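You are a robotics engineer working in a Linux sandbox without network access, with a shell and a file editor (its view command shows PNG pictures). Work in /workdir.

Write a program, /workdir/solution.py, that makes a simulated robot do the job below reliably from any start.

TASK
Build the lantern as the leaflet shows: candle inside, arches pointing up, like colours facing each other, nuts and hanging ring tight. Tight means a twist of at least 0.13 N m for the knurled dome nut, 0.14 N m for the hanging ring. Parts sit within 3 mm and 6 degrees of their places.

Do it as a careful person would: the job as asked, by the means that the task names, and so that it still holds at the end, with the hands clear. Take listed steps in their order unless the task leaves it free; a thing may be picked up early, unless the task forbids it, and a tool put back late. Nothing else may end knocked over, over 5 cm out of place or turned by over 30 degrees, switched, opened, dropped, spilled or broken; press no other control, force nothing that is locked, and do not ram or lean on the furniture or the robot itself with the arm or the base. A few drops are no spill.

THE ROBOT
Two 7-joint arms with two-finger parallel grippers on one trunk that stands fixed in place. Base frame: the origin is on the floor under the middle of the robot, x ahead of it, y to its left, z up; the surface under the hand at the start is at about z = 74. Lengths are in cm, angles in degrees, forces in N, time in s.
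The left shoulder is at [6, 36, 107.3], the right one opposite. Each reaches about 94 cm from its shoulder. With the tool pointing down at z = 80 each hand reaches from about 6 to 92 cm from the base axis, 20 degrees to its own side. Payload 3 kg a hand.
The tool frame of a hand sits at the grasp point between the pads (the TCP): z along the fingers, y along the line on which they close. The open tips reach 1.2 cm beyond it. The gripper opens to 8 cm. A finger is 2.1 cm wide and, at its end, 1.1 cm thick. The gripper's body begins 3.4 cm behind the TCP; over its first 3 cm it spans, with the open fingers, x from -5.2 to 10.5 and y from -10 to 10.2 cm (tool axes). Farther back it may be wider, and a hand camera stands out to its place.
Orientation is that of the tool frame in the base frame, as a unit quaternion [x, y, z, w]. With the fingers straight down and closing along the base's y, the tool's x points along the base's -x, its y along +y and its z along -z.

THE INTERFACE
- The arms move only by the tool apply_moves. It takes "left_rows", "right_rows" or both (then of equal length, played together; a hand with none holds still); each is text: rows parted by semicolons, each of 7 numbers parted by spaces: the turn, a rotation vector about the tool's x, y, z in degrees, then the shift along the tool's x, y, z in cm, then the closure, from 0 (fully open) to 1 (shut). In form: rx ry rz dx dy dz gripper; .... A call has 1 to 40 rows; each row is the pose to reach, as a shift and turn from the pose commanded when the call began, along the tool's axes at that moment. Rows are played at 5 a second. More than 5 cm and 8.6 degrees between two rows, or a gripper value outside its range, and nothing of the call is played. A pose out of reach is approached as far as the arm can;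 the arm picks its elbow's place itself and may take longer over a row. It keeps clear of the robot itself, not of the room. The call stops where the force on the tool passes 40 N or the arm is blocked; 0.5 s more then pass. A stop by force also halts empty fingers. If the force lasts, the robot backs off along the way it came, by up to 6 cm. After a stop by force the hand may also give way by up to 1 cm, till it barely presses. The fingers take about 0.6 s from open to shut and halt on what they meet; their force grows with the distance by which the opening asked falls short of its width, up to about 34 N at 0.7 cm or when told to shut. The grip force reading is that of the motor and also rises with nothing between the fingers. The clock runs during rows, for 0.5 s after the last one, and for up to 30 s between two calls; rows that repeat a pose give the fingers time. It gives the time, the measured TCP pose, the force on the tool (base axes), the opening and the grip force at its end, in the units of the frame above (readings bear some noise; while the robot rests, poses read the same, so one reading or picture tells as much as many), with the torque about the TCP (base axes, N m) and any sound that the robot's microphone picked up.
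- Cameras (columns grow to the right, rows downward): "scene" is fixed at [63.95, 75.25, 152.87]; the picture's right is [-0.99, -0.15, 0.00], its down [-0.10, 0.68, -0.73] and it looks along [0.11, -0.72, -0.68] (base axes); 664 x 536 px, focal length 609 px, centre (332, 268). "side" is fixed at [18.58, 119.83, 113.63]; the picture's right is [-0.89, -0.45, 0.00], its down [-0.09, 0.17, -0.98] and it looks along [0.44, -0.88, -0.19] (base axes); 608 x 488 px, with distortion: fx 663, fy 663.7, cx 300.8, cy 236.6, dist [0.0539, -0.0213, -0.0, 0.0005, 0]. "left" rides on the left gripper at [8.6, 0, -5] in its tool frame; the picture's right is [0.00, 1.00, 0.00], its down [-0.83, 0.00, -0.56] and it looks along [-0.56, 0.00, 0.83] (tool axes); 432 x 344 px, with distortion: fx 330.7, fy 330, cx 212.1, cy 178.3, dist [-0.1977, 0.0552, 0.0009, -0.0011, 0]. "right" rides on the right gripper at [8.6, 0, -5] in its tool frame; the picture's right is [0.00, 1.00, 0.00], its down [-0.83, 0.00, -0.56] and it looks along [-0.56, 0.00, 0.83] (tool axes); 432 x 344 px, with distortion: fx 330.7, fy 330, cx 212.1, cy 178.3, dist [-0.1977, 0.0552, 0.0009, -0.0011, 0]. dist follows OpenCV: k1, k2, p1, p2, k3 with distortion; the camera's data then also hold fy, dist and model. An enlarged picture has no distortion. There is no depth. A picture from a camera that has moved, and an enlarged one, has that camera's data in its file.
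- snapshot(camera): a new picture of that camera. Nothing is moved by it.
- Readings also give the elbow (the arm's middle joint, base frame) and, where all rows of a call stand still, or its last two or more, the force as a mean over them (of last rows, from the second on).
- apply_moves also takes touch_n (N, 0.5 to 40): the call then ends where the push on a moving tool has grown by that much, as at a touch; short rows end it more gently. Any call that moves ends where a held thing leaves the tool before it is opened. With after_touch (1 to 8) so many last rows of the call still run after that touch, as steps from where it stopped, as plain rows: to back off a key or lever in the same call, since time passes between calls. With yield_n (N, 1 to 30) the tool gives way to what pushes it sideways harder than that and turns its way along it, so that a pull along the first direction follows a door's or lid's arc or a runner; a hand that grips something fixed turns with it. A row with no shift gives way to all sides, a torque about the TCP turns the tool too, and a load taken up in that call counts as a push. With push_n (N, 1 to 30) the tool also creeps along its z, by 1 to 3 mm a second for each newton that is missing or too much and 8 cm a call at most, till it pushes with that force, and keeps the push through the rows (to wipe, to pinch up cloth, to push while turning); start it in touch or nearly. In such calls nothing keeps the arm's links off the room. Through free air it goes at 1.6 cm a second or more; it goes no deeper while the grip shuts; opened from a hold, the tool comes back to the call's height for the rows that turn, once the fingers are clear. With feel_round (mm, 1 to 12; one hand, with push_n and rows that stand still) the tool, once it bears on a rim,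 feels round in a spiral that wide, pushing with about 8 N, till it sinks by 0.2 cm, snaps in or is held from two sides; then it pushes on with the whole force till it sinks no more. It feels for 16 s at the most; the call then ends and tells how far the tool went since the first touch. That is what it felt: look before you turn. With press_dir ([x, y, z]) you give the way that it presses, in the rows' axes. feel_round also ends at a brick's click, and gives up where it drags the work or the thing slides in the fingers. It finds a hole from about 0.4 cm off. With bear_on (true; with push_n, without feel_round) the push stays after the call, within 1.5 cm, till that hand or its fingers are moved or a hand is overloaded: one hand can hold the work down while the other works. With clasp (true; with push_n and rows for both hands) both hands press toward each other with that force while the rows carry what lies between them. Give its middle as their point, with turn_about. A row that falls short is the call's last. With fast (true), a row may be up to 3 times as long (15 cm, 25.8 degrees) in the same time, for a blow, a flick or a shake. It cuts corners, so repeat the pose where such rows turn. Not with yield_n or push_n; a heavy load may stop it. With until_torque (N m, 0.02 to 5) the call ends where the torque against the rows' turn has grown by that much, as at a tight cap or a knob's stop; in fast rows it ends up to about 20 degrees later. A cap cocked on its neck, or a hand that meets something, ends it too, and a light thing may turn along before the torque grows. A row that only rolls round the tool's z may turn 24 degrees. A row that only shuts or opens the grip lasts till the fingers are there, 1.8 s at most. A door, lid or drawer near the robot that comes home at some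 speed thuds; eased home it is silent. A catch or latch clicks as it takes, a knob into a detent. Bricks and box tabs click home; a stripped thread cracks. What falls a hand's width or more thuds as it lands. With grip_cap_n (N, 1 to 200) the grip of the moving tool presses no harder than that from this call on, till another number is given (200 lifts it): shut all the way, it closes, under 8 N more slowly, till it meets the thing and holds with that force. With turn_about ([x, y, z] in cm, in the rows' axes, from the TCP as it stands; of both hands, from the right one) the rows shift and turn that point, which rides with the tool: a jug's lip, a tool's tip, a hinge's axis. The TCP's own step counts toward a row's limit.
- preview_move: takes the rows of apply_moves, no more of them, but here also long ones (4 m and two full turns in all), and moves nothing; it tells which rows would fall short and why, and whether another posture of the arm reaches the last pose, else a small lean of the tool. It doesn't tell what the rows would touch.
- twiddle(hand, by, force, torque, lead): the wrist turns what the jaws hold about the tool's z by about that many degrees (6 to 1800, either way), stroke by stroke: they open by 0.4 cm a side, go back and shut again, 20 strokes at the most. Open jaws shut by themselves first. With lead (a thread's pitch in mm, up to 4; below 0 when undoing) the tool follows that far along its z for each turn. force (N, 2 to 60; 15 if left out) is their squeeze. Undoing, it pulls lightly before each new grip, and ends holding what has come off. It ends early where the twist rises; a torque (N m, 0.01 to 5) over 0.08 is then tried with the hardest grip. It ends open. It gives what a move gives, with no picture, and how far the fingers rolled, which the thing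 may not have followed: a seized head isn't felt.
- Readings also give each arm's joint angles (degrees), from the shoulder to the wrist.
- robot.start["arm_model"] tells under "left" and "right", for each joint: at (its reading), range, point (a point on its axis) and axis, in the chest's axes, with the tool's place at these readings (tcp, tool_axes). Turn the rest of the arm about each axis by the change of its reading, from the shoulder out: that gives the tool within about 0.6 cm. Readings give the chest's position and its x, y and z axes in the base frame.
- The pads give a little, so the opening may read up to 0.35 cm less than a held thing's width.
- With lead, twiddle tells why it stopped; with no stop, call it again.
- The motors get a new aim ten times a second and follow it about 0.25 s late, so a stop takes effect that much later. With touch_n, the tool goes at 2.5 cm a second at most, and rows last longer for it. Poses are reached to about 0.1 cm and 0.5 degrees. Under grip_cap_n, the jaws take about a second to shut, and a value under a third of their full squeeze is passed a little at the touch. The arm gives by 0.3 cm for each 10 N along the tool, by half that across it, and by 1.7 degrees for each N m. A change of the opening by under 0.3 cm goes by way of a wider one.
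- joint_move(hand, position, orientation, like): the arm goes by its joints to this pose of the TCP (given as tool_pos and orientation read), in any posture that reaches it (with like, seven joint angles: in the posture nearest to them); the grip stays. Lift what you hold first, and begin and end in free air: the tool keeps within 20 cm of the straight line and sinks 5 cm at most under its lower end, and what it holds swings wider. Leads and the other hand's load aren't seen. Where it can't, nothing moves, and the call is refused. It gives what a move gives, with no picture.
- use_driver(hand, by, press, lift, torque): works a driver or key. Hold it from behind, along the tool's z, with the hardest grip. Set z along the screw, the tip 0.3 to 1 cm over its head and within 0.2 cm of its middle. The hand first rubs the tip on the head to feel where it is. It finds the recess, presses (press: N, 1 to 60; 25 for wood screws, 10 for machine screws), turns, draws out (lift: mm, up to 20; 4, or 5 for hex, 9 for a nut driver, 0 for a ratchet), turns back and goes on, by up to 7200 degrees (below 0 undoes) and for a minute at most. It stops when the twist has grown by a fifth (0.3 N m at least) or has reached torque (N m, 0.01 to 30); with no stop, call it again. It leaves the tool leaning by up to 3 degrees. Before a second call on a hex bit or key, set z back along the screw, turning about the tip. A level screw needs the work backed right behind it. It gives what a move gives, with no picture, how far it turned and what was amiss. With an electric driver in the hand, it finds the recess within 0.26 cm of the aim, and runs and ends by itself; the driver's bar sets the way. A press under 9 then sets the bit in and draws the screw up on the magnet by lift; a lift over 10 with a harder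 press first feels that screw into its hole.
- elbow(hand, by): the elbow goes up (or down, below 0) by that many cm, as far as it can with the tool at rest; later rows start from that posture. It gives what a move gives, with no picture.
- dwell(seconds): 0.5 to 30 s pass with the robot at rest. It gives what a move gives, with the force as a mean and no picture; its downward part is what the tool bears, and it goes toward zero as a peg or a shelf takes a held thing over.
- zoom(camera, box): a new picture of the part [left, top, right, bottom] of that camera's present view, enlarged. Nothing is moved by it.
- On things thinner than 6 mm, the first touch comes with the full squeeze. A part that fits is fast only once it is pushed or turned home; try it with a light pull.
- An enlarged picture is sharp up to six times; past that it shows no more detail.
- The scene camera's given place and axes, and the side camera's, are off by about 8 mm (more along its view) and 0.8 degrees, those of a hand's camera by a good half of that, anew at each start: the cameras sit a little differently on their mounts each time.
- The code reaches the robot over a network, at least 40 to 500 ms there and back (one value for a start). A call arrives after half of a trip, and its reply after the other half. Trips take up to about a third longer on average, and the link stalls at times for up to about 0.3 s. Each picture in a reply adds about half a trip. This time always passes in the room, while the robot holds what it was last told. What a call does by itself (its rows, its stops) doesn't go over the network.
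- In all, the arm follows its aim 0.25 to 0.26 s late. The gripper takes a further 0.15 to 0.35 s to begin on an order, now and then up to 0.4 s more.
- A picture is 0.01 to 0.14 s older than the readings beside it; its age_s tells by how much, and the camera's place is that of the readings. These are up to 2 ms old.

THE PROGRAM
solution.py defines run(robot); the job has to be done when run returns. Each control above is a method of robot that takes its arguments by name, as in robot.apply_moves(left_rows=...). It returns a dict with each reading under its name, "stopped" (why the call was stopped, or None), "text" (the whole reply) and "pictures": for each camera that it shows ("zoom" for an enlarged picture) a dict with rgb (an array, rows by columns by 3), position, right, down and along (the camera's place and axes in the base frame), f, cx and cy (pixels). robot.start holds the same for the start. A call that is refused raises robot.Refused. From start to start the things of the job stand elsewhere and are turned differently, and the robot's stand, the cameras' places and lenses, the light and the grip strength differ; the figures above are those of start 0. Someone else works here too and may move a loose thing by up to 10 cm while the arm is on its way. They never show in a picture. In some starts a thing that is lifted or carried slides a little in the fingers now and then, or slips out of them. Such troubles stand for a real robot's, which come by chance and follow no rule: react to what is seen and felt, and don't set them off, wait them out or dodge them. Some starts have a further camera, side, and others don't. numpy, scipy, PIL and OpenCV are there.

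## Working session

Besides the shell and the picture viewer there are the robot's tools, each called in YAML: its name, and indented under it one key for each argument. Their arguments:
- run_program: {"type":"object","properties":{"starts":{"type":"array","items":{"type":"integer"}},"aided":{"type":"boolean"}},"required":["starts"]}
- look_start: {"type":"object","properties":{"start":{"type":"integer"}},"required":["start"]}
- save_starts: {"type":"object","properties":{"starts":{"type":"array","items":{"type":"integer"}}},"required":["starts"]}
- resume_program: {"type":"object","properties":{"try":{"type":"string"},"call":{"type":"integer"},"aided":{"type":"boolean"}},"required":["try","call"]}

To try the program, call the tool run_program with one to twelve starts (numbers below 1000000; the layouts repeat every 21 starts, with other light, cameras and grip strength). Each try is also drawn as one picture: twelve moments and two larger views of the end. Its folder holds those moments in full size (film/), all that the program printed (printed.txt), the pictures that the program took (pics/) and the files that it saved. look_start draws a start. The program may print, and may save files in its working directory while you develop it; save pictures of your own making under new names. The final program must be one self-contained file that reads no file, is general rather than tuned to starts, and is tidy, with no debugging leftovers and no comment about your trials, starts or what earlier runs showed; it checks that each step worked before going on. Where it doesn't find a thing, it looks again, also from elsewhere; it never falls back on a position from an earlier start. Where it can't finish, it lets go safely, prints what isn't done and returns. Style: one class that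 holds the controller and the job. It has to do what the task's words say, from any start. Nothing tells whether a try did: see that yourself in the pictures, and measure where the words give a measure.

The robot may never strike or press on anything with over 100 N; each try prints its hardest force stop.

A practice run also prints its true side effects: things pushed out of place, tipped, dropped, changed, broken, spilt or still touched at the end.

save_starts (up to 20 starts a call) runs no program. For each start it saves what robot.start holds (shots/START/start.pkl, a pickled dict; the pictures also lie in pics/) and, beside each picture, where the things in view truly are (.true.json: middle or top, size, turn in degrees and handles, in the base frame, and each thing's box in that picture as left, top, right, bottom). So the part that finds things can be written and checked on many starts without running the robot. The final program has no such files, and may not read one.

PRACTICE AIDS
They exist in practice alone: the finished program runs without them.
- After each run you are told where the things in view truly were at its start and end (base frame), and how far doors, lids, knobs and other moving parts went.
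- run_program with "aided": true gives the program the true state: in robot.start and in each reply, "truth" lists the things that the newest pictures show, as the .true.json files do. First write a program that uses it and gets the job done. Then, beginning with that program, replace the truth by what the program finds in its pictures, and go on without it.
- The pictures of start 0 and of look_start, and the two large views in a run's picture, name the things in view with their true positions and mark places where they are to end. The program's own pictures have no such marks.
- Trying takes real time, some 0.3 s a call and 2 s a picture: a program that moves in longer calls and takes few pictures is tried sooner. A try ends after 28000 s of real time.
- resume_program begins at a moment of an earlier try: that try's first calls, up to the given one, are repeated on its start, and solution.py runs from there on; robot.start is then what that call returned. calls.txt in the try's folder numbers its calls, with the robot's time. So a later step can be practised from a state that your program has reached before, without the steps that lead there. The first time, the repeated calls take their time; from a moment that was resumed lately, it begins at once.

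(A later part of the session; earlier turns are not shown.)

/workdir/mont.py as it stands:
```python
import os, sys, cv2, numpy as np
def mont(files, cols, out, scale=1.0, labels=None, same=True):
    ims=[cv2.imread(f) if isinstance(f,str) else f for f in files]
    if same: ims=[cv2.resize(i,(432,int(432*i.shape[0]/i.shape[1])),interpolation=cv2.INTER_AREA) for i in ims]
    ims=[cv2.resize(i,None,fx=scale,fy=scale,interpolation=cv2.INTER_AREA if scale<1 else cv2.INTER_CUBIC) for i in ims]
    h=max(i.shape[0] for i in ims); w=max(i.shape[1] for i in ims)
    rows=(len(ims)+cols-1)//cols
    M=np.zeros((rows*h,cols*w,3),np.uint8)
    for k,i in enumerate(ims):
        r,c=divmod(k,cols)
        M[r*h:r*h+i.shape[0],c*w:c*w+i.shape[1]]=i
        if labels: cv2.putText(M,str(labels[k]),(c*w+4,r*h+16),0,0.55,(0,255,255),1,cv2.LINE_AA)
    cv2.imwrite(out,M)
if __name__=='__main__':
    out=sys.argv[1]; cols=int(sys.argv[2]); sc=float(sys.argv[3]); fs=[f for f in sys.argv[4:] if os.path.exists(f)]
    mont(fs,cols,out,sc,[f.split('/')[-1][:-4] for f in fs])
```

run_program:
  starts: [4,5,6,7,8,9,10,11,12,13,14,15]
  aided: true

```text
start 4: the program ran to its end; ended at 45 s after 31 calls; force stops 0; side effects: none; picture: runs/019_start4/film.png
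truly, at the start (base frame, cm): lantern base middle [74.3, 2.0, 80.6], turned -79.0 degrees; grooved pillar middle [84.5, -12.3, 80.6], turned -103.0 degrees; grooved pillar middle [83.4, -17.4, 80.6], turned -103.0 degrees; grooved pillar middle [82.2, -22.5, 80.6], turned -103.0 degrees; grooved pillar middle [81.1, -27.5, 80.6], turned -103.0 degrees; red glazed panel middle [75.1, 36.0, 80.0], turned 10.0 degrees; green glazed panel middle [76.8, 26.5, 80.0], turned 10.0 degrees; red glazed panel middle [75.9, 31.2, 80.0], turned 10.0 degrees; green glazed panel middle [77.6, 21.8, 80.0], turned 10.0 degrees; candle cup middle [58.6, 9.6, 75.0], turned -96.0 degrees; candle middle [74.7, 13.0, 76.5], turned -84.0 degrees; lantern roof middle [64.5, -31.3, 76.5], turned -89.0 degrees; knurled dome nut middle [58.6, -7.0, 75.0], turned -114.0 degrees; knurled dome nut middle [73.3, -21.9, 75.0], turned -65.0 degrees; knurled dome nut middle [72.5, -12.1, 75.0], turned -86.0 degrees; knurled dome nut middle [66.7, -10.2, 75.0], turned -64.0 degrees
truly, at the end (base frame, cm): lantern base middle [74.3, 2.0, 80.6], turned -79.0 degrees; grooved pillar middle [84.5, -12.3, 80.6], turned -103.0 degrees; grooved pillar middle [83.4, -17.4, 80.6], turned -103.0 degrees; grooved pillar middle [82.2, -22.5, 80.6], turned -103.0 degrees; grooved pillar middle [81.1, -27.5, 80.6], turned -103.0 degrees; red glazed panel middle [75.1, 36.0, 80.0], turned 10.0 degrees; green glazed panel middle [76.8, 26.5, 80.0], turned 10.0 degrees; red glazed panel middle [75.9, 31.2, 80.0], turned 10.0 degrees; green glazed panel middle [77.6, 21.8, 80.0], turned 10.0 degrees; candle cup middle [58.6, 9.6, 75.0], turned -96.0 degrees; candle middle [74.7, 13.0, 76.5], turned -84.0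 degrees; lantern roof middle [64.5, -31.3, 76.5], turned -89.0 degrees; knurled dome nut middle [58.6, -7.0, 75.0], turned -114.0 degrees; knurled dome nut middle [73.3, -21.9, 75.0], turned -65.0 degrees; knurled dome nut middle [72.5, -12.1, 75.0], turned -86.0 degrees; knurled dome nut middle [66.7, -10.2, 75.0], turned -64.0 degrees

start 5: the program ran to its end; ended at 50 s after 31 calls; force stops 0; side effects: none; picture: runs/019_start5/film.png
truly, at the start (base frame, cm): lantern base middle [72.6, 1.3, 80.6], turned -74.0 degrees; grooved pillar middle [84.6, -10.7, 80.6], turned -90.0 degrees; grooved pillar middle [84.6, -15.9, 80.6], turned -90.0 degrees; grooved pillar middle [84.6, -21.1, 80.6], turned -90.0 degrees; grooved pillar middle [84.6, -26.3, 80.6], turned -90.0 degrees; red glazed panel middle [72.9, 39.6, 80.0], turned -26.0 degrees; green glazed panel middle [68.8, 31.0, 80.0], turned -26.0 degrees; red glazed panel middle [70.9, 35.3, 80.0], turned -26.0 degrees; green glazed panel middle [66.7, 26.7, 80.0], turned -26.0 degrees; candle cup middle [59.4, 11.0, 75.0], turned -117.0 degrees; candle middle [83.6, 10.8, 76.5], turned -92.0 degrees; lantern roof middle [70.0, -32.9, 76.5], turned -58.0 degrees; knurled dome nut middle [76.1, -12.3, 75.0], turned -94.0 degrees; knurled dome nut middle [61.8, -7.7, 75.0], turned -95.0 degrees; knurled dome nut middle [71.5, -12.4, 75.0], turned -113.0 degrees; knurled dome nut middle [64.5, -21.1, 75.0], turned -79.0 degrees
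truly, at the end (base frame, cm): lantern base middle [72.6, 1.3, 80.6], turned -74.0 degrees; grooved pillar middle [84.6, -10.7, 80.6], turned -90.0 degrees; grooved pillar middle [84.6, -15.9, 80.6], turned -90.0 degrees; grooved pillar middle [84.6, -21.1, 80.6], turned -90.0 degrees; grooved pillar middle [84.6, -26.3, 80.6], turned -90.0 degrees; red glazed panel middle [72.9, 39.6, 80.0], turned -26.0 degrees; green glazed panel middle [68.8, 31.0, 80.0], turned -26.0 degrees; red glazed panel middle [70.9, 35.3, 80.0], turned -26.0 degrees; green glazed panel middle [66.7, 26.7, 80.0], turned -26.0 degrees; candle cup middle [59.4, 11.0, 75.0], turned -117.0 degrees; candle middle [83.6, 10.8, 76.5], turned -92.0 degrees; lantern roof middle [70.0, -32.9, 76.5], turned -58.0 degrees; knurled dome nut middle [76.1, -12.3, 75.0], turned -94.0 degrees; knurled dome nut middle [61.8, -7.7, 75.0], turned -95.0 degrees; knurled dome nut middle [71.5, -12.4, 75.0], turned -113.0 degrees; knurled dome nut middle [64.5, -21.1, 75.0], turned -79.0 degrees

start 6: the program ran to its end; ended at 48 s after 31 calls; force stops 0; side effects: none; picture: runs/019_start6/film.png
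truly, at the start (base frame, cm): lantern base middle [75.2, -2.9, 80.6], turned -91.0 degrees; grooved pillar middle [78.9, -18.6, 80.6], turned -87.0 degrees; grooved pillar middle [79.1, -23.8, 80.6], turned -87.0 degrees; grooved pillar middle [79.4, -29.0, 80.6], turned -87.0 degrees; grooved pillar middle [79.6, -34.2, 80.6], turned -87.0 degrees; red glazed panel middle [83.1, 39.8, 80.0], turned -9.0 degrees; green glazed panel middle [81.6, 30.3, 80.0], turned -9.0 degrees; red glazed panel middle [82.4, 35.0, 80.0], turned -9.0 degrees; green glazed panel middle [80.9, 25.6, 80.0], turned -9.0 degrees; candle cup middle [59.0, 8.0, 75.0], turned -95.0 degrees; candle middle [77.4, 14.2, 76.5], turned -55.0 degrees; lantern roof middle [64.8, -29.4, 76.5], turned -93.0 degrees; knurled dome nut middle [62.8, -7.2, 75.0], turned -98.0 degrees; knurled dome nut middle [61.4, -12.8, 75.0], turned -73.0 degrees; knurled dome nut middle [62.5, -0.9, 75.0], turned -84.0 degrees; knurled dome nut middle [67.6, -14.5, 75.0], turned -76.0 degrees
truly, at the end (base frame, cm): lantern base middle [75.2, -2.9, 80.6], turned -91.0 degrees; grooved pillar middle [78.9, -18.6, 80.6], turned -87.0 degrees; grooved pillar middle [79.1, -23.8, 80.6], turned -87.0 degrees; grooved pillar middle [79.4, -29.0, 80.6], turned -87.0 degrees; grooved pillar middle [79.6, -34.2, 80.6], turned -87.0 degrees; red glazed panel middle [83.1, 39.8, 80.0], turned -9.0 degrees; green glazed panel middle [81.6, 30.3, 80.0], turned -9.0 degrees; red glazed panel middle [82.4, 35.0, 80.0], turned -9.0 degrees; green glazed panel middle [80.9, 25.6, 80.0], turned -9.0 degrees; candle cup middle [59.0, 8.0, 75.0], turned -95.0 degrees; candle middle [77.4, 14.2, 76.5], turned -55.0 degrees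; lantern roof middle [64.8, -29.4, 76.5], turned -93.0 degrees; knurled dome nut middle [62.8, -7.2, 75.0], turned -98.0 degrees; knurled dome nut middle [61.4, -12.8, 75.0], turned -73.0 degrees; knurled dome nut middle [62.5, -0.9, 75.0], turned -84.0 degrees; knurled dome nut middle [67.6, -14.5, 75.0], turned -76.0 degrees

start 7: the program ran to its end; ended at 44 s after 31 calls; force stops 0; side effects: none; picture: runs/019_start7/film.png
truly, at the start (base frame, cm): lantern base middle [74.2, -0.8, 80.6], turned -107.0 degrees; grooved pillar middle [83.9, -15.4, 80.6], turned -78.0 degrees; grooved pillar middle [85.0, -20.4, 80.6], turned -78.0 degrees; grooved pillar middle [86.0, -25.5, 80.6], turned -78.0 degrees; grooved pillar middle [87.1, -30.6, 80.6], turned -78.0 degrees; red glazed panel middle [74.8, 38.1, 80.0], turned 2.0 degrees; green glazed panel middle [75.1, 28.5, 80.0], turned 2.0 degrees; red glazed panel middle [75.0, 33.3, 80.0], turned 2.0 degrees; green glazed panel middle [75.3, 23.7, 80.0], turned 2.0 degrees; candle cup middle [66.0, 18.4, 75.0], turned -82.0 degrees; candle middle [60.5, 11.7, 76.5], turned -106.0 degrees; lantern roof middle [67.3, -34.3, 76.5], turned -81.0 degrees; knurled dome nut middle [63.0, -0.1, 75.0], turned -67.0 degrees; knurled dome nut middle [63.0, -20.3, 75.0], turned -85.0 degrees; knurled dome nut middle [77.1, -11.2, 75.0], turned -96.0 degrees; knurled dome nut middle [72.3, -21.0, 75.0], turned -60.0 degrees
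truly, at the end (base frame, cm): lantern base middle [74.2, -0.8, 80.6], turned -107.0 degrees; grooved pillar middle [83.9, -15.4, 80.6], turned -78.0 degrees; grooved pillar middle [85.0, -20.4, 80.6], turned -78.0 degrees; grooved pillar middle [86.0, -25.5, 80.6], turned -78.0 degrees; grooved pillar middle [87.1, -30.6, 80.6], turned -78.0 degrees; red glazed panel middle [74.8, 38.1, 80.0], turned 2.0 degrees; green glazed panel middle [75.1, 28.5, 80.0], turned 2.0 degrees; red glazed panel middle [75.0, 33.3, 80.0], turned 2.0 degrees; green glazed panel middle [75.3, 23.7, 80.0], turned 2.0 degrees; candle cup middle [66.0, 18.4, 75.0], turned -82.0 degrees; candle middle [60.5, 11.7, 76.5], turned -106.0 degrees; lantern roof middle [67.3, -34.3, 76.5], turned -81.0 degrees; knurled dome nut middle [63.0, -0.1, 75.0], turned -67.0 degrees; knurled dome nut middle [63.0, -20.3, 75.0], turned -85.0 degrees; knurled dome nut middle [77.1, -11.2, 75.0], turned -96.0 degrees; knurled dome nut middle [72.3, -21.0, 75.0], turned -60.0 degrees

start 8: the program ran to its end; ended at 47 s after 31 calls; force stops 0; side effects: none; picture: runs/019_start8/film.png
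truly, at the start (base frame, cm): lantern base middle [77.1, 2.4, 80.6], turned -109.0 degrees; grooved pillar middle [80.9, -19.7, 80.6], turned -78.0 degrees; grooved pillar middle [81.9, -24.8, 80.6], turned -78.0 degrees; grooved pillar middle [83.0, -29.9, 80.6], turned -78.0 degrees; grooved pillar middle [84.1, -35.0, 80.6], turned -78.0 degrees; red glazed panel middle [84.8, 39.9, 80.0], turned -14.0 degrees; green glazed panel middle [82.5, 30.5, 80.0], turned -14.0 degrees; red glazed panel middle [83.7, 35.2, 80.0], turned -14.0 degrees; green glazed panel middle [81.4, 25.9, 80.0], turned -14.0 degrees; candle cup middle [62.4, 15.0, 75.0], turned -82.0 degrees; candle middle [66.2, 5.9, 76.5], turned -67.0 degrees; lantern roof middle [65.7, -32.9, 76.5], turned -102.0 degrees; knurled dome nut middle [57.8, -11.3, 75.0], turned -126.0 degrees; knurled dome nut middle [62.0, -9.0, 75.0], turned -80.0 degrees; knurled dome nut middle [73.5, -17.1, 75.0], turned -98.0 degrees; knurled dome nut middle [68.9, -11.0, 75.0], turned -125.0 degrees
truly, at the end (base frame, cm): lantern base middle [77.1, 2.4, 80.6], turned -109.0 degrees; grooved pillar middle [80.9, -19.7, 80.6], turned -78.0 degrees; grooved pillar middle [81.9, -24.8, 80.6], turned -78.0 degrees; grooved pillar middle [83.0, -29.9, 80.6], turned -78.0 degrees; grooved pillar middle [84.1, -35.0, 80.6], turned -78.0 degrees; red glazed panel middle [84.8, 39.9, 80.0], turned -14.0 degrees; green glazed panel middle [82.5, 30.5, 80.0], turned -14.0 degrees; red glazed panel middle [83.7, 35.2, 80.0], turned -14.0 degrees; green glazed panel middle [81.4, 25.9, 80.0], turned -14.0 degrees; candle cup middle [62.4, 15.0, 75.0], turned -82.0 degrees; candle middle [66.2, 5.9, 76.5], turned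 -67.0 degrees; lantern roof middle [65.7, -32.9, 76.5], turned -102.0 degrees; knurled dome nut middle [57.8, -11.3, 75.0], turned -126.0 degrees; knurled dome nut middle [62.0, -9.0, 75.0], turned -80.0 degrees; knurled dome nut middle [73.5, -17.1, 75.0], turned -98.0 degrees; knurled dome nut middle [68.9, -11.0, 75.0], turned -125.0 degrees

start 9: the program ran to its end; ended at 43 s after 31 calls; force stops 0; side effects: none; picture: runs/019_start9/film.png
truly, at the start (base frame, cm): lantern base middle [73.1, 1.3, 80.6], turned -123.0 degrees; grooved pillar middle [89.2, -21.0, 80.6], turned -119.0 degrees; grooved pillar middle [86.7, -25.5, 80.6], turned -119.0 degrees; grooved pillar middle [84.2, -30.1, 80.6], turned -119.0 degrees; grooved pillar middle [81.7, -34.6, 80.6], turned -119.0 degrees; red glazed panel middle [76.3, 35.7, 80.0], turned 9.0 degrees; green glazed panel middle [77.8, 26.3, 80.0], turned 9.0 degrees; red glazed panel middle [77.0, 31.0, 80.0], turned 9.0 degrees; green glazed panel middle [78.5, 21.5, 80.0], turned 9.0 degrees; candle cup middle [60.3, 10.3, 75.0], turned -107.0 degrees; candle middle [69.2, 13.4, 76.5], turned -65.0 degrees; lantern roof middle [67.0, -32.7, 76.5], turned -77.0 degrees; knurled dome nut middle [59.7, -13.0, 75.0], turned -52.0 degrees; knurled dome nut middle [66.0, -22.8, 75.0], turned -85.0 degrees; knurled dome nut middle [66.7, -13.5, 75.0], turned -54.0 degrees; knurled dome nut middle [76.2, -13.6, 75.0], turned -91.0 degrees
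truly, at the end (base frame, cm): lantern base middle [73.1, 1.3, 80.6], turned -123.0 degrees; grooved pillar middle [89.2, -21.0, 80.6], turned -119.0 degrees; grooved pillar middle [86.7, -25.5, 80.6], turned -119.0 degrees; grooved pillar middle [84.2, -30.1, 80.6], turned -119.0 degrees; grooved pillar middle [81.7, -34.6, 80.6], turned -119.0 degrees; red glazed panel middle [76.3, 35.7, 80.0], turned 9.0 degrees; green glazed panel middle [77.8, 26.3, 80.0], turned 9.0 degrees; red glazed panel middle [77.0, 31.0, 80.0], turned 9.0 degrees; green glazed panel middle [78.5, 21.5, 80.0], turned 9.0 degrees; candle cup middle [60.3, 10.3, 75.0], turned -107.0 degrees; candle middle [69.2, 13.4, 76.5], turned -65.0 degrees; lantern roof middle [67.0, -32.7, 76.5], turned -77.0 degrees; knurled dome nut middle [59.7, -13.0, 75.0], turned -52.0 degrees; knurled dome nut middle [66.0, -22.8, 75.0], turned -85.0 degrees; knurled dome nut middle [66.7, -13.5, 75.0], turned -54.0 degrees; knurled dome nut middle [76.2, -13.6, 75.0], turned -91.0 degrees

start 10: the program ran to its end; ended at 46 s after 31 calls; force stops 0; side effects: none; picture: runs/019_start10/film.png
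truly, at the start (base frame, cm): lantern base middle [70.9, -1.9, 80.6], turned -96.0 degrees; grooved pillar middle [81.0, -17.3, 80.6], turned -76.0 degrees; grooved pillar middle [82.2, -22.3, 80.6], turned -76.0 degrees; grooved pillar middle [83.4, -27.4, 80.6], turned -76.0 degrees; grooved pillar middle [84.6, -32.4, 80.6], turned -76.0 degrees; red glazed panel middle [73.8, 37.7, 80.0], turned -28.0 degrees; green glazed panel middle [69.3, 29.2, 80.0], turned -28.0 degrees; red glazed panel middle [71.5, 33.5, 80.0], turned -28.0 degrees; green glazed panel middle [67.0, 25.0, 80.0], turned -28.0 degrees; candle cup middle [60.2, 9.7, 75.0], turned -120.0 degrees; candle middle [81.8, 7.4, 76.5], turned -103.0 degrees; lantern roof middle [69.0, -33.5, 76.5], turned -86.0 degrees; knurled dome nut middle [57.2, -13.9, 75.0], turned -107.0 degrees; knurled dome nut middle [59.2, -10.0, 75.0], turned -109.0 degrees; knurled dome nut middle [64.6, -15.3, 75.0], turned -119.0 degrees; knurled dome nut middle [69.6, -11.2, 75.0], turned -125.0 degrees
truly, at the end (base frame, cm): lantern base middle [70.9, -1.9, 80.6], turned -96.0 degrees; grooved pillar middle [81.0, -17.3, 80.6], turned -76.0 degrees; grooved pillar middle [82.2, -22.3, 80.6], turned -76.0 degrees; grooved pillar middle [83.4, -27.4, 80.6], turned -76.0 degrees; grooved pillar middle [84.6, -32.4, 80.6], turned -76.0 degrees; red glazed panel middle [73.8, 37.7, 80.0], turned -28.0 degrees; green glazed panel middle [69.3, 29.2, 80.0], turned -28.0 degrees; red glazed panel middle [71.5, 33.5, 80.0], turned -28.0 degrees; green glazed panel middle [67.0, 25.0, 80.0], turned -28.0 degrees; candle cup middle [60.2, 9.7, 75.0], turned -120.0 degrees; candle middle [81.8, 7.4, 76.5], turned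 -103.0 degrees; lantern roof middle [69.0, -33.5, 76.5], turned -86.0 degrees; knurled dome nut middle [57.2, -13.9, 75.0], turned -107.0 degrees; knurled dome nut middle [59.2, -10.0, 75.0], turned -109.0 degrees; knurled dome nut middle [64.6, -15.3, 75.0], turned -119.0 degrees; knurled dome nut middle [69.6, -11.2, 75.0], turned -125.0 degrees

start 11: the program ran to its end; ended at 47 s after 31 calls; force stops 0; side effects: none; picture: runs/019_start11/film.png
truly, at the start (base frame, cm): lantern base middle [71.5, -3.0, 80.6], turned -99.0 degrees; grooved pillar middle [82.7, -3.6, 80.6], turned -89.0 degrees; grooved pillar middle [82.8, -8.8, 80.6], turned -89.0 degrees; grooved pillar middle [82.8, -14.0, 80.6], turned -89.0 degrees; grooved pillar middle [82.9, -19.2, 80.6], turned -89.0 degrees; red glazed panel middle [76.3, 37.5, 80.0], turned -7.0 degrees; green glazed panel middle [75.1, 28.0, 80.0], turned -7.0 degrees; red glazed panel middle [75.7, 32.8, 80.0], turned -7.0 degrees; green glazed panel middle [74.5, 23.3, 80.0], turned -7.0 degrees; candle cup middle [63.2, 17.5, 75.0], turned -67.0 degrees; candle middle [79.0, 8.9, 76.5], turned -112.0 degrees; lantern roof middle [70.4, -33.1, 76.5], turned -81.0 degrees; knurled dome nut middle [72.0, -13.4, 75.0], turned -96.0 degrees; knurled dome nut middle [58.9, -9.2, 75.0], turned -110.0 degrees; knurled dome nut middle [77.0, -16.2, 75.0], turned -93.0 degrees; knurled dome nut middle [64.0, -13.4, 75.0], turned -56.0 degrees
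truly, at the end (base frame, cm): lantern base middle [71.5, -3.0, 80.6], turned -99.0 degrees; grooved pillar middle [82.7, -3.6, 80.6], turned -89.0 degrees; grooved pillar middle [82.8, -8.8, 80.6], turned -89.0 degrees; grooved pillar middle [82.8, -14.0, 80.6], turned -89.0 degrees; grooved pillar middle [82.9, -19.2, 80.6], turned -89.0 degrees; red glazed panel middle [76.3, 37.5, 80.0], turned -7.0 degrees; green glazed panel middle [75.1, 28.0, 80.0], turned -7.0 degrees; red glazed panel middle [75.7, 32.8, 80.0], turned -7.0 degrees; green glazed panel middle [74.5, 23.3, 80.0], turned -7.0 degrees; candle cup middle [63.2, 17.5, 75.0], turned -67.0 degrees; candle middle [79.0, 8.9, 76.5], turned -112.0 degrees; lantern roof middle [70.4, -33.1, 76.5], turned -81.0 degrees; knurled dome nut middle [72.0, -13.4, 75.0], turned -96.0 degrees; knurled dome nut middle [58.9, -9.2, 75.0], turned -110.0 degrees; knurled dome nut middle [77.0, -16.2, 75.0], turned -93.0 degrees; knurled dome nut middle [64.0, -13.4, 75.0], turned -56.0 degrees

start 12: the program ran to its end; ended at 44 s after 31 calls; force stops 0; side effects: none; picture: runs/019_start12/film.png
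truly, at the start (base frame, cm): lantern base middle [76.3, -0.4, 80.6], turned -58.0 degrees; grooved pillar middle [80.0, -16.7, 80.6], turned -70.0 degrees; grooved pillar middle [81.8, -21.6, 80.6], turned -70.0 degrees; grooved pillar middle [83.5, -26.5, 80.6], turned -70.0 degrees; grooved pillar middle [85.3, -31.4, 80.6], turned -70.0 degrees; red glazed panel middle [84.4, 34.0, 80.0], turned -35.0 degrees; green glazed panel middle [78.9, 26.2, 80.0], turned -35.0 degrees; red glazed panel middle [81.7, 30.1, 80.0], turned -35.0 degrees; green glazed panel middle [76.1, 22.3, 80.0], turned -35.0 degrees; candle cup middle [61.8, 14.6, 75.0], turned -102.0 degrees; candle middle [76.0, 14.2, 76.5], turned -96.0 degrees; lantern roof middle [63.8, -30.1, 76.5], turned -105.0 degrees; knurled dome nut middle [58.1, -2.6, 75.0], turned -79.0 degrees; knurled dome nut middle [62.1, -12.2, 75.0], turned -58.0 degrees; knurled dome nut middle [73.1, -15.0, 75.0], turned -113.0 degrees; knurled dome nut middle [58.6, -7.7, 75.0], turned -119.0 degrees
truly, at the end (base frame, cm): lantern base middle [76.3, -0.4, 80.6], turned -58.0 degrees; grooved pillar middle [80.0, -16.7, 80.6], turned -70.0 degrees; grooved pillar middle [81.8, -21.6, 80.6], turned -70.0 degrees; grooved pillar middle [83.5, -26.5, 80.6], turned -70.0 degrees; grooved pillar middle [85.3, -31.4, 80.6], turned -70.0 degrees; red glazed panel middle [84.4, 34.0, 80.0], turned -35.0 degrees; green glazed panel middle [78.9, 26.2, 80.0], turned -35.0 degrees; red glazed panel middle [81.7, 30.1, 80.0], turned -35.0 degrees; green glazed panel middle [76.1, 22.3, 80.0], turned -35.0 degrees; candle cup middle [61.8, 14.6, 75.0], turned -102.0 degrees; candle middle [76.0, 14.2, 76.5], turned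 -96.0 degrees; lantern roof middle [63.8, -30.1, 76.5], turned -105.0 degrees; knurled dome nut middle [58.1, -2.6, 75.0], turned -79.0 degrees; knurled dome nut middle [62.1, -12.2, 75.0], turned -58.0 degrees; knurled dome nut middle [73.1, -15.0, 75.0], turned -113.0 degrees; knurled dome nut middle [58.6, -7.7, 75.0], turned -119.0 degrees

start 13: the program ran to its end; ended at 42 s after 31 calls; force stops 0; side effects: none; picture: runs/019_start13/film.png
truly, at the start (base frame, cm): lantern base middle [70.5, 0.0, 80.6], turned -81.0 degrees; grooved pillar middle [82.6, -19.8, 80.6], turned -85.0 degrees; grooved pillar middle [83.1, -25.0, 80.6], turned -85.0 degrees; grooved pillar middle [83.6, -30.1, 80.6], turned -85.0 degrees; grooved pillar middle [84.1, -35.3, 80.6], turned -85.0 degrees; red glazed panel middle [79.3, 38.4, 80.0], turned 25.0 degrees; green glazed panel middle [83.3, 29.7, 80.0], turned 25.0 degrees; red glazed panel middle [81.3, 34.1, 80.0], turned 25.0 degrees; green glazed panel middle [85.3, 25.3, 80.0], turned 25.0 degrees; candle cup middle [66.9, 17.5, 75.0], turned -64.0 degrees; candle middle [81.3, 0.6, 76.5], turned -120.0 degrees; lantern roof middle [67.7, -30.1, 76.5], turned -110.0 degrees; knurled dome nut middle [72.3, -17.7, 75.0], turned -129.0 degrees; knurled dome nut middle [65.0, -10.7, 75.0], turned -105.0 degrees; knurled dome nut middle [76.5, -10.3, 75.0], turned -113.0 degrees; knurled dome nut middle [60.1, -13.9, 75.0], turned -111.0 degrees
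truly, at the end (base frame, cm): lantern base middle [70.5, 0.0, 80.6], turned -81.0 degrees; grooved pillar middle [82.6, -19.8, 80.6], turned -85.0 degrees; grooved pillar middle [83.1, -25.0, 80.6], turned -85.0 degrees; grooved pillar middle [83.6, -30.1, 80.6], turned -85.0 degrees; grooved pillar middle [84.1, -35.3, 80.6], turned -85.0 degrees; red glazed panel middle [79.3, 38.4, 80.0], turned 25.0 degrees; green glazed panel middle [83.3, 29.7, 80.0], turned 25.0 degrees; red glazed panel middle [81.3, 34.1, 80.0], turned 25.0 degrees; green glazed panel middle [85.3, 25.3, 80.0], turned 25.0 degrees; candle cup middle [66.9, 17.5, 75.0], turned -64.0 degrees; candle middle [81.3, 0.6, 76.5], turned -120.0 degrees; lantern roof middle [67.7, -30.1, 76.5], turned -110.0 degrees; knurled dome nut middle [72.3, -17.7, 75.0], turned -129.0 degrees; knurled dome nut middle [65.0, -10.7, 75.0], turned -105.0 degrees; knurled dome nut middle [76.5, -10.3, 75.0], turned -113.0 degrees; knurled dome nut middle [60.1, -13.9, 75.0], turned -111.0 degrees

start 14: the program ran to its end; ended at 51 s after 31 calls; force stops 0; side effects: none; picture: runs/019_start14/film.png
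truly, at the start (base frame, cm): lantern base middle [71.5, -2.3, 80.6], turned -87.0 degrees; grooved pillar middle [85.6, -10.2, 80.6], turned -95.0 degrees; grooved pillar middle [85.1, -15.4, 80.6], turned -95.0 degrees; grooved pillar middle [84.7, -20.6, 80.6], turned -95.0 degrees; grooved pillar middle [84.3, -25.8, 80.6], turned -95.0 degrees; red glazed panel middle [71.7, 35.3, 80.0], turned -20.0 degrees; green glazed panel middle [68.4, 26.3, 80.0], turned -20.0 degrees; red glazed panel middle [70.1, 30.8, 80.0], turned -20.0 degrees; green glazed panel middle [66.8, 21.8, 80.0], turned -20.0 degrees; candle cup middle [61.2, 8.9, 75.0], turned -87.0 degrees; candle middle [62.3, 2.9, 76.5], turned -99.0 degrees; lantern roof middle [66.1, -30.6, 76.5], turned -115.0 degrees; knurled dome nut middle [62.5, -9.1, 75.0], turned -119.0 degrees; knurled dome nut middle [61.4, -16.7, 75.0], turned -90.0 degrees; knurled dome nut middle [80.6, -0.9, 75.0], turned -81.0 degrees; knurled dome nut middle [78.3, -15.1, 75.0], turned -111.0 degrees
truly, at the end (base frame, cm): lantern base middle [71.5, -2.3, 80.6], turned -87.0 degrees; grooved pillar middle [85.6, -10.2, 80.6], turned -95.0 degrees; grooved pillar middle [85.1, -15.4, 80.6], turned -95.0 degrees; grooved pillar middle [84.7, -20.6, 80.6], turned -95.0 degrees; grooved pillar middle [84.3, -25.8, 80.6], turned -95.0 degrees; red glazed panel middle [71.7, 35.3, 80.0], turned -20.0 degrees; green glazed panel middle [68.4, 26.3, 80.0], turned -20.0 degrees; red glazed panel middle [70.1, 30.8, 80.0], turned -20.0 degrees; green glazed panel middle [66.8, 21.8, 80.0], turned -20.0 degrees; candle cup middle [61.2, 8.9, 75.0], turned -87.0 degrees; candle middle [62.3, 2.9, 76.5], turned -99.0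 degrees; lantern roof middle [66.1, -30.6, 76.5], turned -115.0 degrees; knurled dome nut middle [62.5, -9.1, 75.0], turned -119.0 degrees; knurled dome nut middle [61.4, -16.7, 75.0], turned -90.0 degrees; knurled dome nut middle [80.6, -0.9, 75.0], turned -81.0 degrees; knurled dome nut middle [78.3, -15.1, 75.0], turned -111.0 degrees

start 15: the program ran to its end; ended at 46 s after 31 calls; force stops 0; side effects: none; picture: runs/019_start15/film.png
truly, at the start (base frame, cm): lantern base middle [74.9, 1.9, 80.6], turned -64.0 degrees; grooved pillar middle [82.5, -14.5, 80.6], turned -86.0 degrees; grooved pillar middle [82.8, -19.7, 80.6], turned -86.0 degrees; grooved pillar middle [83.2, -24.9, 80.6], turned -86.0 degrees; grooved pillar middle [83.5, -30.1, 80.6], turned -86.0 degrees; red glazed panel middle [74.9, 38.2, 80.0], turned -18.0 degrees; green glazed panel middle [71.9, 29.1, 80.0], turned -18.0 degrees; red glazed panel middle [73.4, 33.7, 80.0], turned -18.0 degrees; green glazed panel middle [70.4, 24.5, 80.0], turned -18.0 degrees; candle cup middle [62.4, 2.3, 75.0], turned -68.0 degrees; candle middle [68.7, 14.3, 76.5], turned -69.0 degrees; lantern roof middle [65.0, -31.8, 76.5], turned -91.0 degrees; knurled dome nut middle [76.4, -12.9, 75.0], turned -94.0 degrees; knurled dome nut middle [57.6, -7.2, 75.0], turned -94.0 degrees; knurled dome nut middle [64.7, -12.2, 75.0], turned -105.0 degrees; knurled dome nut middle [72.0, -15.4, 75.0], turned -127.0 degrees
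truly, at the end (base frame, cm): lantern base middle [74.9, 1.9, 80.6], turned -64.0 degrees; grooved pillar middle [82.5, -14.5, 80.6], turned -86.0 degrees; grooved pillar middle [82.8, -19.7, 80.6], turned -86.0 degrees; grooved pillar middle [83.2, -24.9, 80.6], turned -86.0 degrees; grooved pillar middle [83.5, -30.1, 80.6], turned -86.0 degrees; red glazed panel middle [74.9, 38.2, 80.0], turned -18.0 degrees; green glazed panel middle [71.9, 29.1, 80.0], turned -18.0 degrees; red glazed panel middle [73.4, 33.7, 80.0], turned -18.0 degrees; green glazed panel middle [70.4, 24.5, 80.0], turned -18.0 degrees; candle cup middle [62.4, 2.3, 75.0], turned -68.0 degrees; candle middle [68.7, 14.3, 76.5], turned -69.0 degrees; lantern roof middle [65.0, -31.8, 76.5], turned -91.0 degrees; knurled dome nut middle [76.4, -12.9, 75.0], turned -94.0 degrees; knurled dome nut middle [57.6, -7.2, 75.0], turned -94.0 degrees; knurled dome nut middle [64.7, -12.2, 75.0], turned -105.0 degrees; knurled dome nut middle [72.0, -15.4, 75.0], turned -127.0 degrees
```

run_program:
  starts: [16,17,18,19,20]
  aided: true

```text
start 16: the program ran to its end; ended at 56 s after 31 calls; force stops 0; side effects: none; picture: runs/020_start16/film.png
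truly, at the start (base frame, cm): lantern base middle [75.1, 0.1, 80.6], turned -118.0 degrees; grooved pillar middle [82.7, -19.9, 80.6], turned -84.0 degrees; grooved pillar middle [83.3, -25.0, 80.6], turned -84.0 degrees; grooved pillar middle [83.8, -30.2, 80.6], turned -84.0 degrees; grooved pillar middle [84.3, -35.4, 80.6], turned -84.0 degrees; red glazed panel middle [74.0, 37.1, 80.0], turned 39.0 degrees; green glazed panel middle [80.0, 29.7, 80.0], turned 39.0 degrees; red glazed panel middle [77.0, 33.4, 80.0], turned 39.0 degrees; green glazed panel middle [83.0, 25.9, 80.0], turned 39.0 degrees; candle cup middle [61.5, 1.4, 75.0], turned -56.0 degrees; candle middle [72.9, 12.5, 76.5], turned -117.0 degrees; lantern roof middle [63.5, -29.0, 76.5], turned -103.0 degrees; knurled dome nut middle [58.1, -9.8, 75.0], turned -79.0 degrees; knurled dome nut middle [63.5, -8.8, 75.0], turned -121.0 degrees; knurled dome nut middle [62.1, -13.5, 75.0], turned -85.0 degrees; knurled dome nut middle [75.5, -22.6, 75.0], turned -79.0 degrees
truly, at the end (base frame, cm): lantern base middle [75.1, 0.1, 80.6], turned -118.0 degrees; grooved pillar middle [82.7, -19.9, 80.6], turned -84.0 degrees; grooved pillar middle [83.3, -25.0, 80.6], turned -84.0 degrees; grooved pillar middle [83.8, -30.2, 80.6], turned -84.0 degrees; grooved pillar middle [84.3, -35.4, 80.6], turned -84.0 degrees; red glazed panel middle [74.0, 37.1, 80.0], turned 39.0 degrees; green glazed panel middle [80.0, 29.7, 80.0], turned 39.0 degrees; red glazed panel middle [77.0, 33.4, 80.0], turned 39.0 degrees; green glazed panel middle [83.0, 25.9, 80.0], turned 39.0 degrees; candle cup middle [61.5, 1.4, 75.0], turned -56.0 degrees; candle middle [72.9, 12.5, 76.5], turned -117.0 degrees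; lantern roof middle [63.5, -29.0, 76.5], turned -103.0 degrees; knurled dome nut middle [58.1, -9.8, 75.0], turned -79.0 degrees; knurled dome nut middle [63.5, -8.8, 75.0], turned -121.0 degrees; knurled dome nut middle [62.1, -13.5, 75.0], turned -85.0 degrees; knurled dome nut middle [75.5, -22.6, 75.0], turned -79.0 degrees

start 17: the program ran to its end; ended at 48 s after 31 calls; force stops 0; side effects: none; picture: runs/020_start17/film.png
truly, at the start (base frame, cm): lantern base middle [71.8, -0.3, 80.6], turned -100.0 degrees; grooved pillar middle [80.1, -21.7, 80.6], turned -81.0 degrees; grooved pillar middle [80.9, -26.9, 80.6], turned -81.0 degrees; grooved pillar middle [81.7, -32.0, 80.6], turned -81.0 degrees; grooved pillar middle [82.5, -37.1, 80.6], turned -81.0 degrees; red glazed panel middle [75.0, 35.2, 80.0], turned 34.0 degrees; green glazed panel middle [80.4, 27.2, 80.0], turned 34.0 degrees; red glazed panel middle [77.7, 31.2, 80.0], turned 34.0 degrees; green glazed panel middle [83.1, 23.3, 80.0], turned 34.0 degrees; candle cup middle [60.8, 4.0, 75.0], turned -110.0 degrees; candle middle [85.5, 2.1, 76.5], turned -84.0 degrees; lantern roof middle [66.3, -30.4, 76.5], turned -64.0 degrees; knurled dome nut middle [59.9, -5.1, 75.0], turned -88.0 degrees; knurled dome nut middle [61.8, -13.2, 75.0], turned -95.0 degrees; knurled dome nut middle [68.2, -11.5, 75.0], turned -95.0 degrees; knurled dome nut middle [58.3, -12.5, 75.0], turned -89.0 degrees
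truly, at the end (base frame, cm): lantern base middle [71.8, -0.3, 80.6], turned -100.0 degrees; grooved pillar middle [80.1, -21.7, 80.6], turned -81.0 degrees; grooved pillar middle [80.9, -26.9, 80.6], turned -81.0 degrees; grooved pillar middle [81.7, -32.0, 80.6], turned -81.0 degrees; grooved pillar middle [82.5, -37.1, 80.6], turned -81.0 degrees; red glazed panel middle [75.0, 35.2, 80.0], turned 34.0 degrees; green glazed panel middle [80.4, 27.2, 80.0], turned 34.0 degrees; red glazed panel middle [77.7, 31.2, 80.0], turned 34.0 degrees; green glazed panel middle [83.1, 23.3, 80.0], turned 34.0 degrees; candle cup middle [60.8, 4.0, 75.0], turned -110.0 degrees; candle middle [85.5, 2.1, 76.5], turned -84.0 degrees; lantern roof middle [66.3, -30.4, 76.5], turned -64.0 degrees; knurled dome nut middle [59.9, -5.1, 75.0], turned -88.0 degrees; knurled dome nut middle [61.8, -13.2, 75.0], turned -95.0 degrees; knurled dome nut middle [68.2, -11.5, 75.0], turned -95.0 degrees; knurled dome nut middle [58.3, -12.5, 75.0], turned -89.0 degrees

start 18: the program ran to its end; ended at 46 s after 31 calls; force stops 0; side effects: none; picture: runs/020_start18/film.png
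truly, at the start (base frame, cm): lantern base middle [76.6, -2.3, 80.6], turned -91.0 degrees; grooved pillar middle [81.9, -20.7, 80.6], turned -55.0 degrees; grooved pillar middle [84.8, -25.0, 80.6], turned -55.0 degrees; grooved pillar middle [87.8, -29.3, 80.6], turned -55.0 degrees; grooved pillar middle [90.7, -33.6, 80.6], turned -55.0 degrees; red glazed panel middle [63.4, 34.5, 80.0], turned 0.0 degrees; green glazed panel middle [63.4, 24.9, 80.0], turned 0.0 degrees; red glazed panel middle [63.4, 29.7, 80.0], turned 0.0 degrees; green glazed panel middle [63.4, 20.1, 80.0], turned 0.0 degrees; candle cup middle [59.2, 9.0, 75.0], turned -114.0 degrees; candle middle [60.3, 0.9, 76.5], turned -121.0 degrees; lantern roof middle [68.8, -32.4, 76.5], turned -105.0 degrees; knurled dome nut middle [74.4, -16.4, 75.0], turned -120.0 degrees; knurled dome nut middle [62.2, -8.6, 75.0], turned -90.0 degrees; knurled dome nut middle [66.8, -10.4, 75.0], turned -69.0 degrees; knurled dome nut middle [72.8, -11.5, 75.0], turned -69.0 degrees
truly, at the end (base frame, cm): lantern base middle [76.6, -2.3, 80.6], turned -91.0 degrees; grooved pillar middle [81.9, -20.7, 80.6], turned -55.0 degrees; grooved pillar middle [84.8, -25.0, 80.6], turned -55.0 degrees; grooved pillar middle [87.8, -29.3, 80.6], turned -55.0 degrees; grooved pillar middle [90.7, -33.6, 80.6], turned -55.0 degrees; red glazed panel middle [63.4, 34.5, 80.0], turned 0.0 degrees; green glazed panel middle [63.4, 24.9, 80.0], turned 0.0 degrees; red glazed panel middle [63.4, 29.7, 80.0], turned 0.0 degrees; green glazed panel middle [63.4, 20.1, 80.0], turned 0.0 degrees; candle cup middle [59.2, 9.0, 75.0], turned -114.0 degrees; candle middle [60.3, 0.9, 76.5], turned -121.0 degrees;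 lantern roof middle [68.8, -32.4, 76.5], turned -105.0 degrees; knurled dome nut middle [74.4, -16.4, 75.0], turned -120.0 degrees; knurled dome nut middle [62.2, -8.6, 75.0], turned -90.0 degrees; knurled dome nut middle [66.8, -10.4, 75.0], turned -69.0 degrees; knurled dome nut middle [72.8, -11.5, 75.0], turned -69.0 degrees

start 19: the program ran to its end; ended at 43 s after 31 calls; force stops 0; side effects: none; picture: runs/020_start19/film.png
truly, at the start (base frame, cm): lantern base middle [75.3, 2.7, 80.6], turned -84.0 degrees; grooved pillar middle [83.9, -12.0, 80.6], turned -105.0 degrees; grooved pillar middle [82.6, -17.0, 80.6], turned -105.0 degrees; grooved pillar middle [81.2, -22.1, 80.6], turned -105.0 degrees; grooved pillar middle [79.8, -27.1, 80.6], turned -105.0 degrees; red glazed panel middle [84.4, 37.7, 80.0], turned 0.0 degrees; green glazed panel middle [84.4, 28.1, 80.0], turned 0.0 degrees; red glazed panel middle [84.4, 32.9, 80.0], turned 0.0 degrees; green glazed panel middle [84.5, 23.3, 80.0], turned 0.0 degrees; candle cup middle [61.5, 13.5, 75.0], turned -69.0 degrees; candle middle [83.9, 13.4, 76.5], turned -119.0 degrees; lantern roof middle [67.0, -34.5, 76.5], turned -109.0 degrees; knurled dome nut middle [62.5, -6.6, 75.0], turned -118.0 degrees; knurled dome nut middle [72.5, -13.2, 75.0], turned -104.0 degrees; knurled dome nut middle [62.0, 0.5, 75.0], turned -127.0 degrees; knurled dome nut middle [70.5, -22.5, 75.0], turned -57.0 degrees
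truly, at the end (base frame, cm): lantern base middle [75.3, 2.7, 80.6], turned -84.0 degrees; grooved pillar middle [83.9, -12.0, 80.6], turned -105.0 degrees; grooved pillar middle [82.6, -17.0, 80.6], turned -105.0 degrees; grooved pillar middle [81.2, -22.1, 80.6], turned -105.0 degrees; grooved pillar middle [79.8, -27.1, 80.6], turned -105.0 degrees; red glazed panel middle [84.4, 37.7, 80.0], turned 0.0 degrees; green glazed panel middle [84.4, 28.1, 80.0], turned 0.0 degrees; red glazed panel middle [84.4, 32.9, 80.0], turned 0.0 degrees; green glazed panel middle [84.5, 23.3, 80.0], turned 0.0 degrees; candle cup middle [61.5, 13.5, 75.0], turned -69.0 degrees; candle middle [83.9, 13.4, 76.5], turned -119.0 degrees; lantern roof middle [67.0, -34.5, 76.5], turned -109.0 degrees; knurled dome nut middle [62.5, -6.6, 75.0], turned -118.0 degrees; knurled dome nut middle [72.5, -13.2, 75.0], turned -104.0 degrees; knurled dome nut middle [62.0, 0.5, 75.0], turned -127.0 degrees; knurled dome nut middle [70.5, -22.5, 75.0], turned -57.0 degrees

start 20: the program ran to its end; ended at 50 s after 31 calls; force stops 0; side effects: none; picture: runs/020_start20/film.png
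truly, at the start (base frame, cm): lantern base middle [72.4, 3.5, 80.6], turned -96.0 degrees; grooved pillar middle [90.3, -15.1, 80.6], turned -124.0 degrees; grooved pillar middle [87.4, -19.4, 80.6], turned -124.0 degrees; grooved pillar middle [84.5, -23.7, 80.6], turned -124.0 degrees; grooved pillar middle [81.6, -28.0, 80.6], turned -124.0 degrees; red glazed panel middle [66.2, 37.2, 80.0], turned -16.0 degrees; green glazed panel middle [63.6, 28.0, 80.0], turned -16.0 degrees; red glazed panel middle [64.9, 32.6, 80.0], turned -16.0 degrees; green glazed panel middle [62.3, 23.4, 80.0], turned -16.0 degrees; candle cup middle [59.8, 13.6, 75.0], turned -79.0 degrees; candle middle [75.9, 14.4, 76.5], turned -108.0 degrees; lantern roof middle [65.5, -28.6, 76.5], turned -89.0 degrees; knurled dome nut middle [62.2, -2.0, 75.0], turned -55.0 degrees; knurled dome nut middle [73.0, -9.1, 75.0], turned -117.0 degrees; knurled dome nut middle [73.9, -17.6, 75.0], turned -103.0 degrees; knurled dome nut middle [59.2, -13.0, 75.0], turned -56.0 degrees
truly, at the end (base frame, cm): lantern base middle [72.4, 3.5, 80.6], turned -96.0 degrees; grooved pillar middle [90.3, -15.1, 80.6], turned -124.0 degrees; grooved pillar middle [87.4, -19.4, 80.6], turned -124.0 degrees; grooved pillar middle [84.5, -23.7, 80.6], turned -124.0 degrees; grooved pillar middle [81.6, -28.0, 80.6], turned -124.0 degrees; red glazed panel middle [66.2, 37.2, 80.0], turned -16.0 degrees; green glazed panel middle [63.6, 28.0, 80.0], turned -16.0 degrees; red glazed panel middle [64.9, 32.6, 80.0], turned -16.0 degrees; green glazed panel middle [62.3, 23.4, 80.0], turned -16.0 degrees; candle cup middle [59.8, 13.6, 75.0], turned -79.0 degrees; candle middle [75.9, 14.4, 76.5],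 turned -108.0 degrees; lantern roof middle [65.5, -28.6, 76.5], turned -89.0 degrees; knurled dome nut middle [62.2, -2.0, 75.0], turned -55.0 degrees; knurled dome nut middle [73.0, -9.1, 75.0], turned -117.0 degrees; knurled dome nut middle [73.9, -17.6, 75.0], turned -103.0 degrees; knurled dome nut middle [59.2, -13.0, 75.0], turned -56.0 degrees
```

```bash
cd /workdir; mkdir -p data; for i in $(seq 0 20); do d=$(ls -d runs/0{18,19,20}_start$i 2>/dev/null); ln -sfn ../$d data/$i; done; cat > rect.py <<'E'
import numpy as np, cv2, json
from mont import mont
def rect(name,z=74,x0=54,x1=104,y0=-42,y1=48,s=5):
    j=json.load(open(name+'.json')); im=cv2.imread(name+'.png')
    X,Y=np.meshgrid(np.arange(x1,x0,-1/s),np.arange(y1,y0,-1/s),indexing='ij')
    P=np.stack([X,Y,0*X+z],-1)-j['position']; d=P@j['along']
    u=(P@j['right']/d*j['f']+j['cx']).astype('f4'); v=(P@j['down']/d*j['f']+j['cy']).astype('f4')
    return cv2.remap(im,u,v,cv2.INTER_LINEAR),Y
if __name__=='__main__':
    o=[]
    for i in range(21):
        a,Y=rect('data/%d/lS2'%i,s=4.8); b,_=rect('data/%d/rS2'%i,s=4.8); o.append(np.where((Y>-3)[...,None],a,b))
    mont(o,4,'v/a.png',labels=list(range(21)))
E
python3 rect.py
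```

```text
(no output)
```

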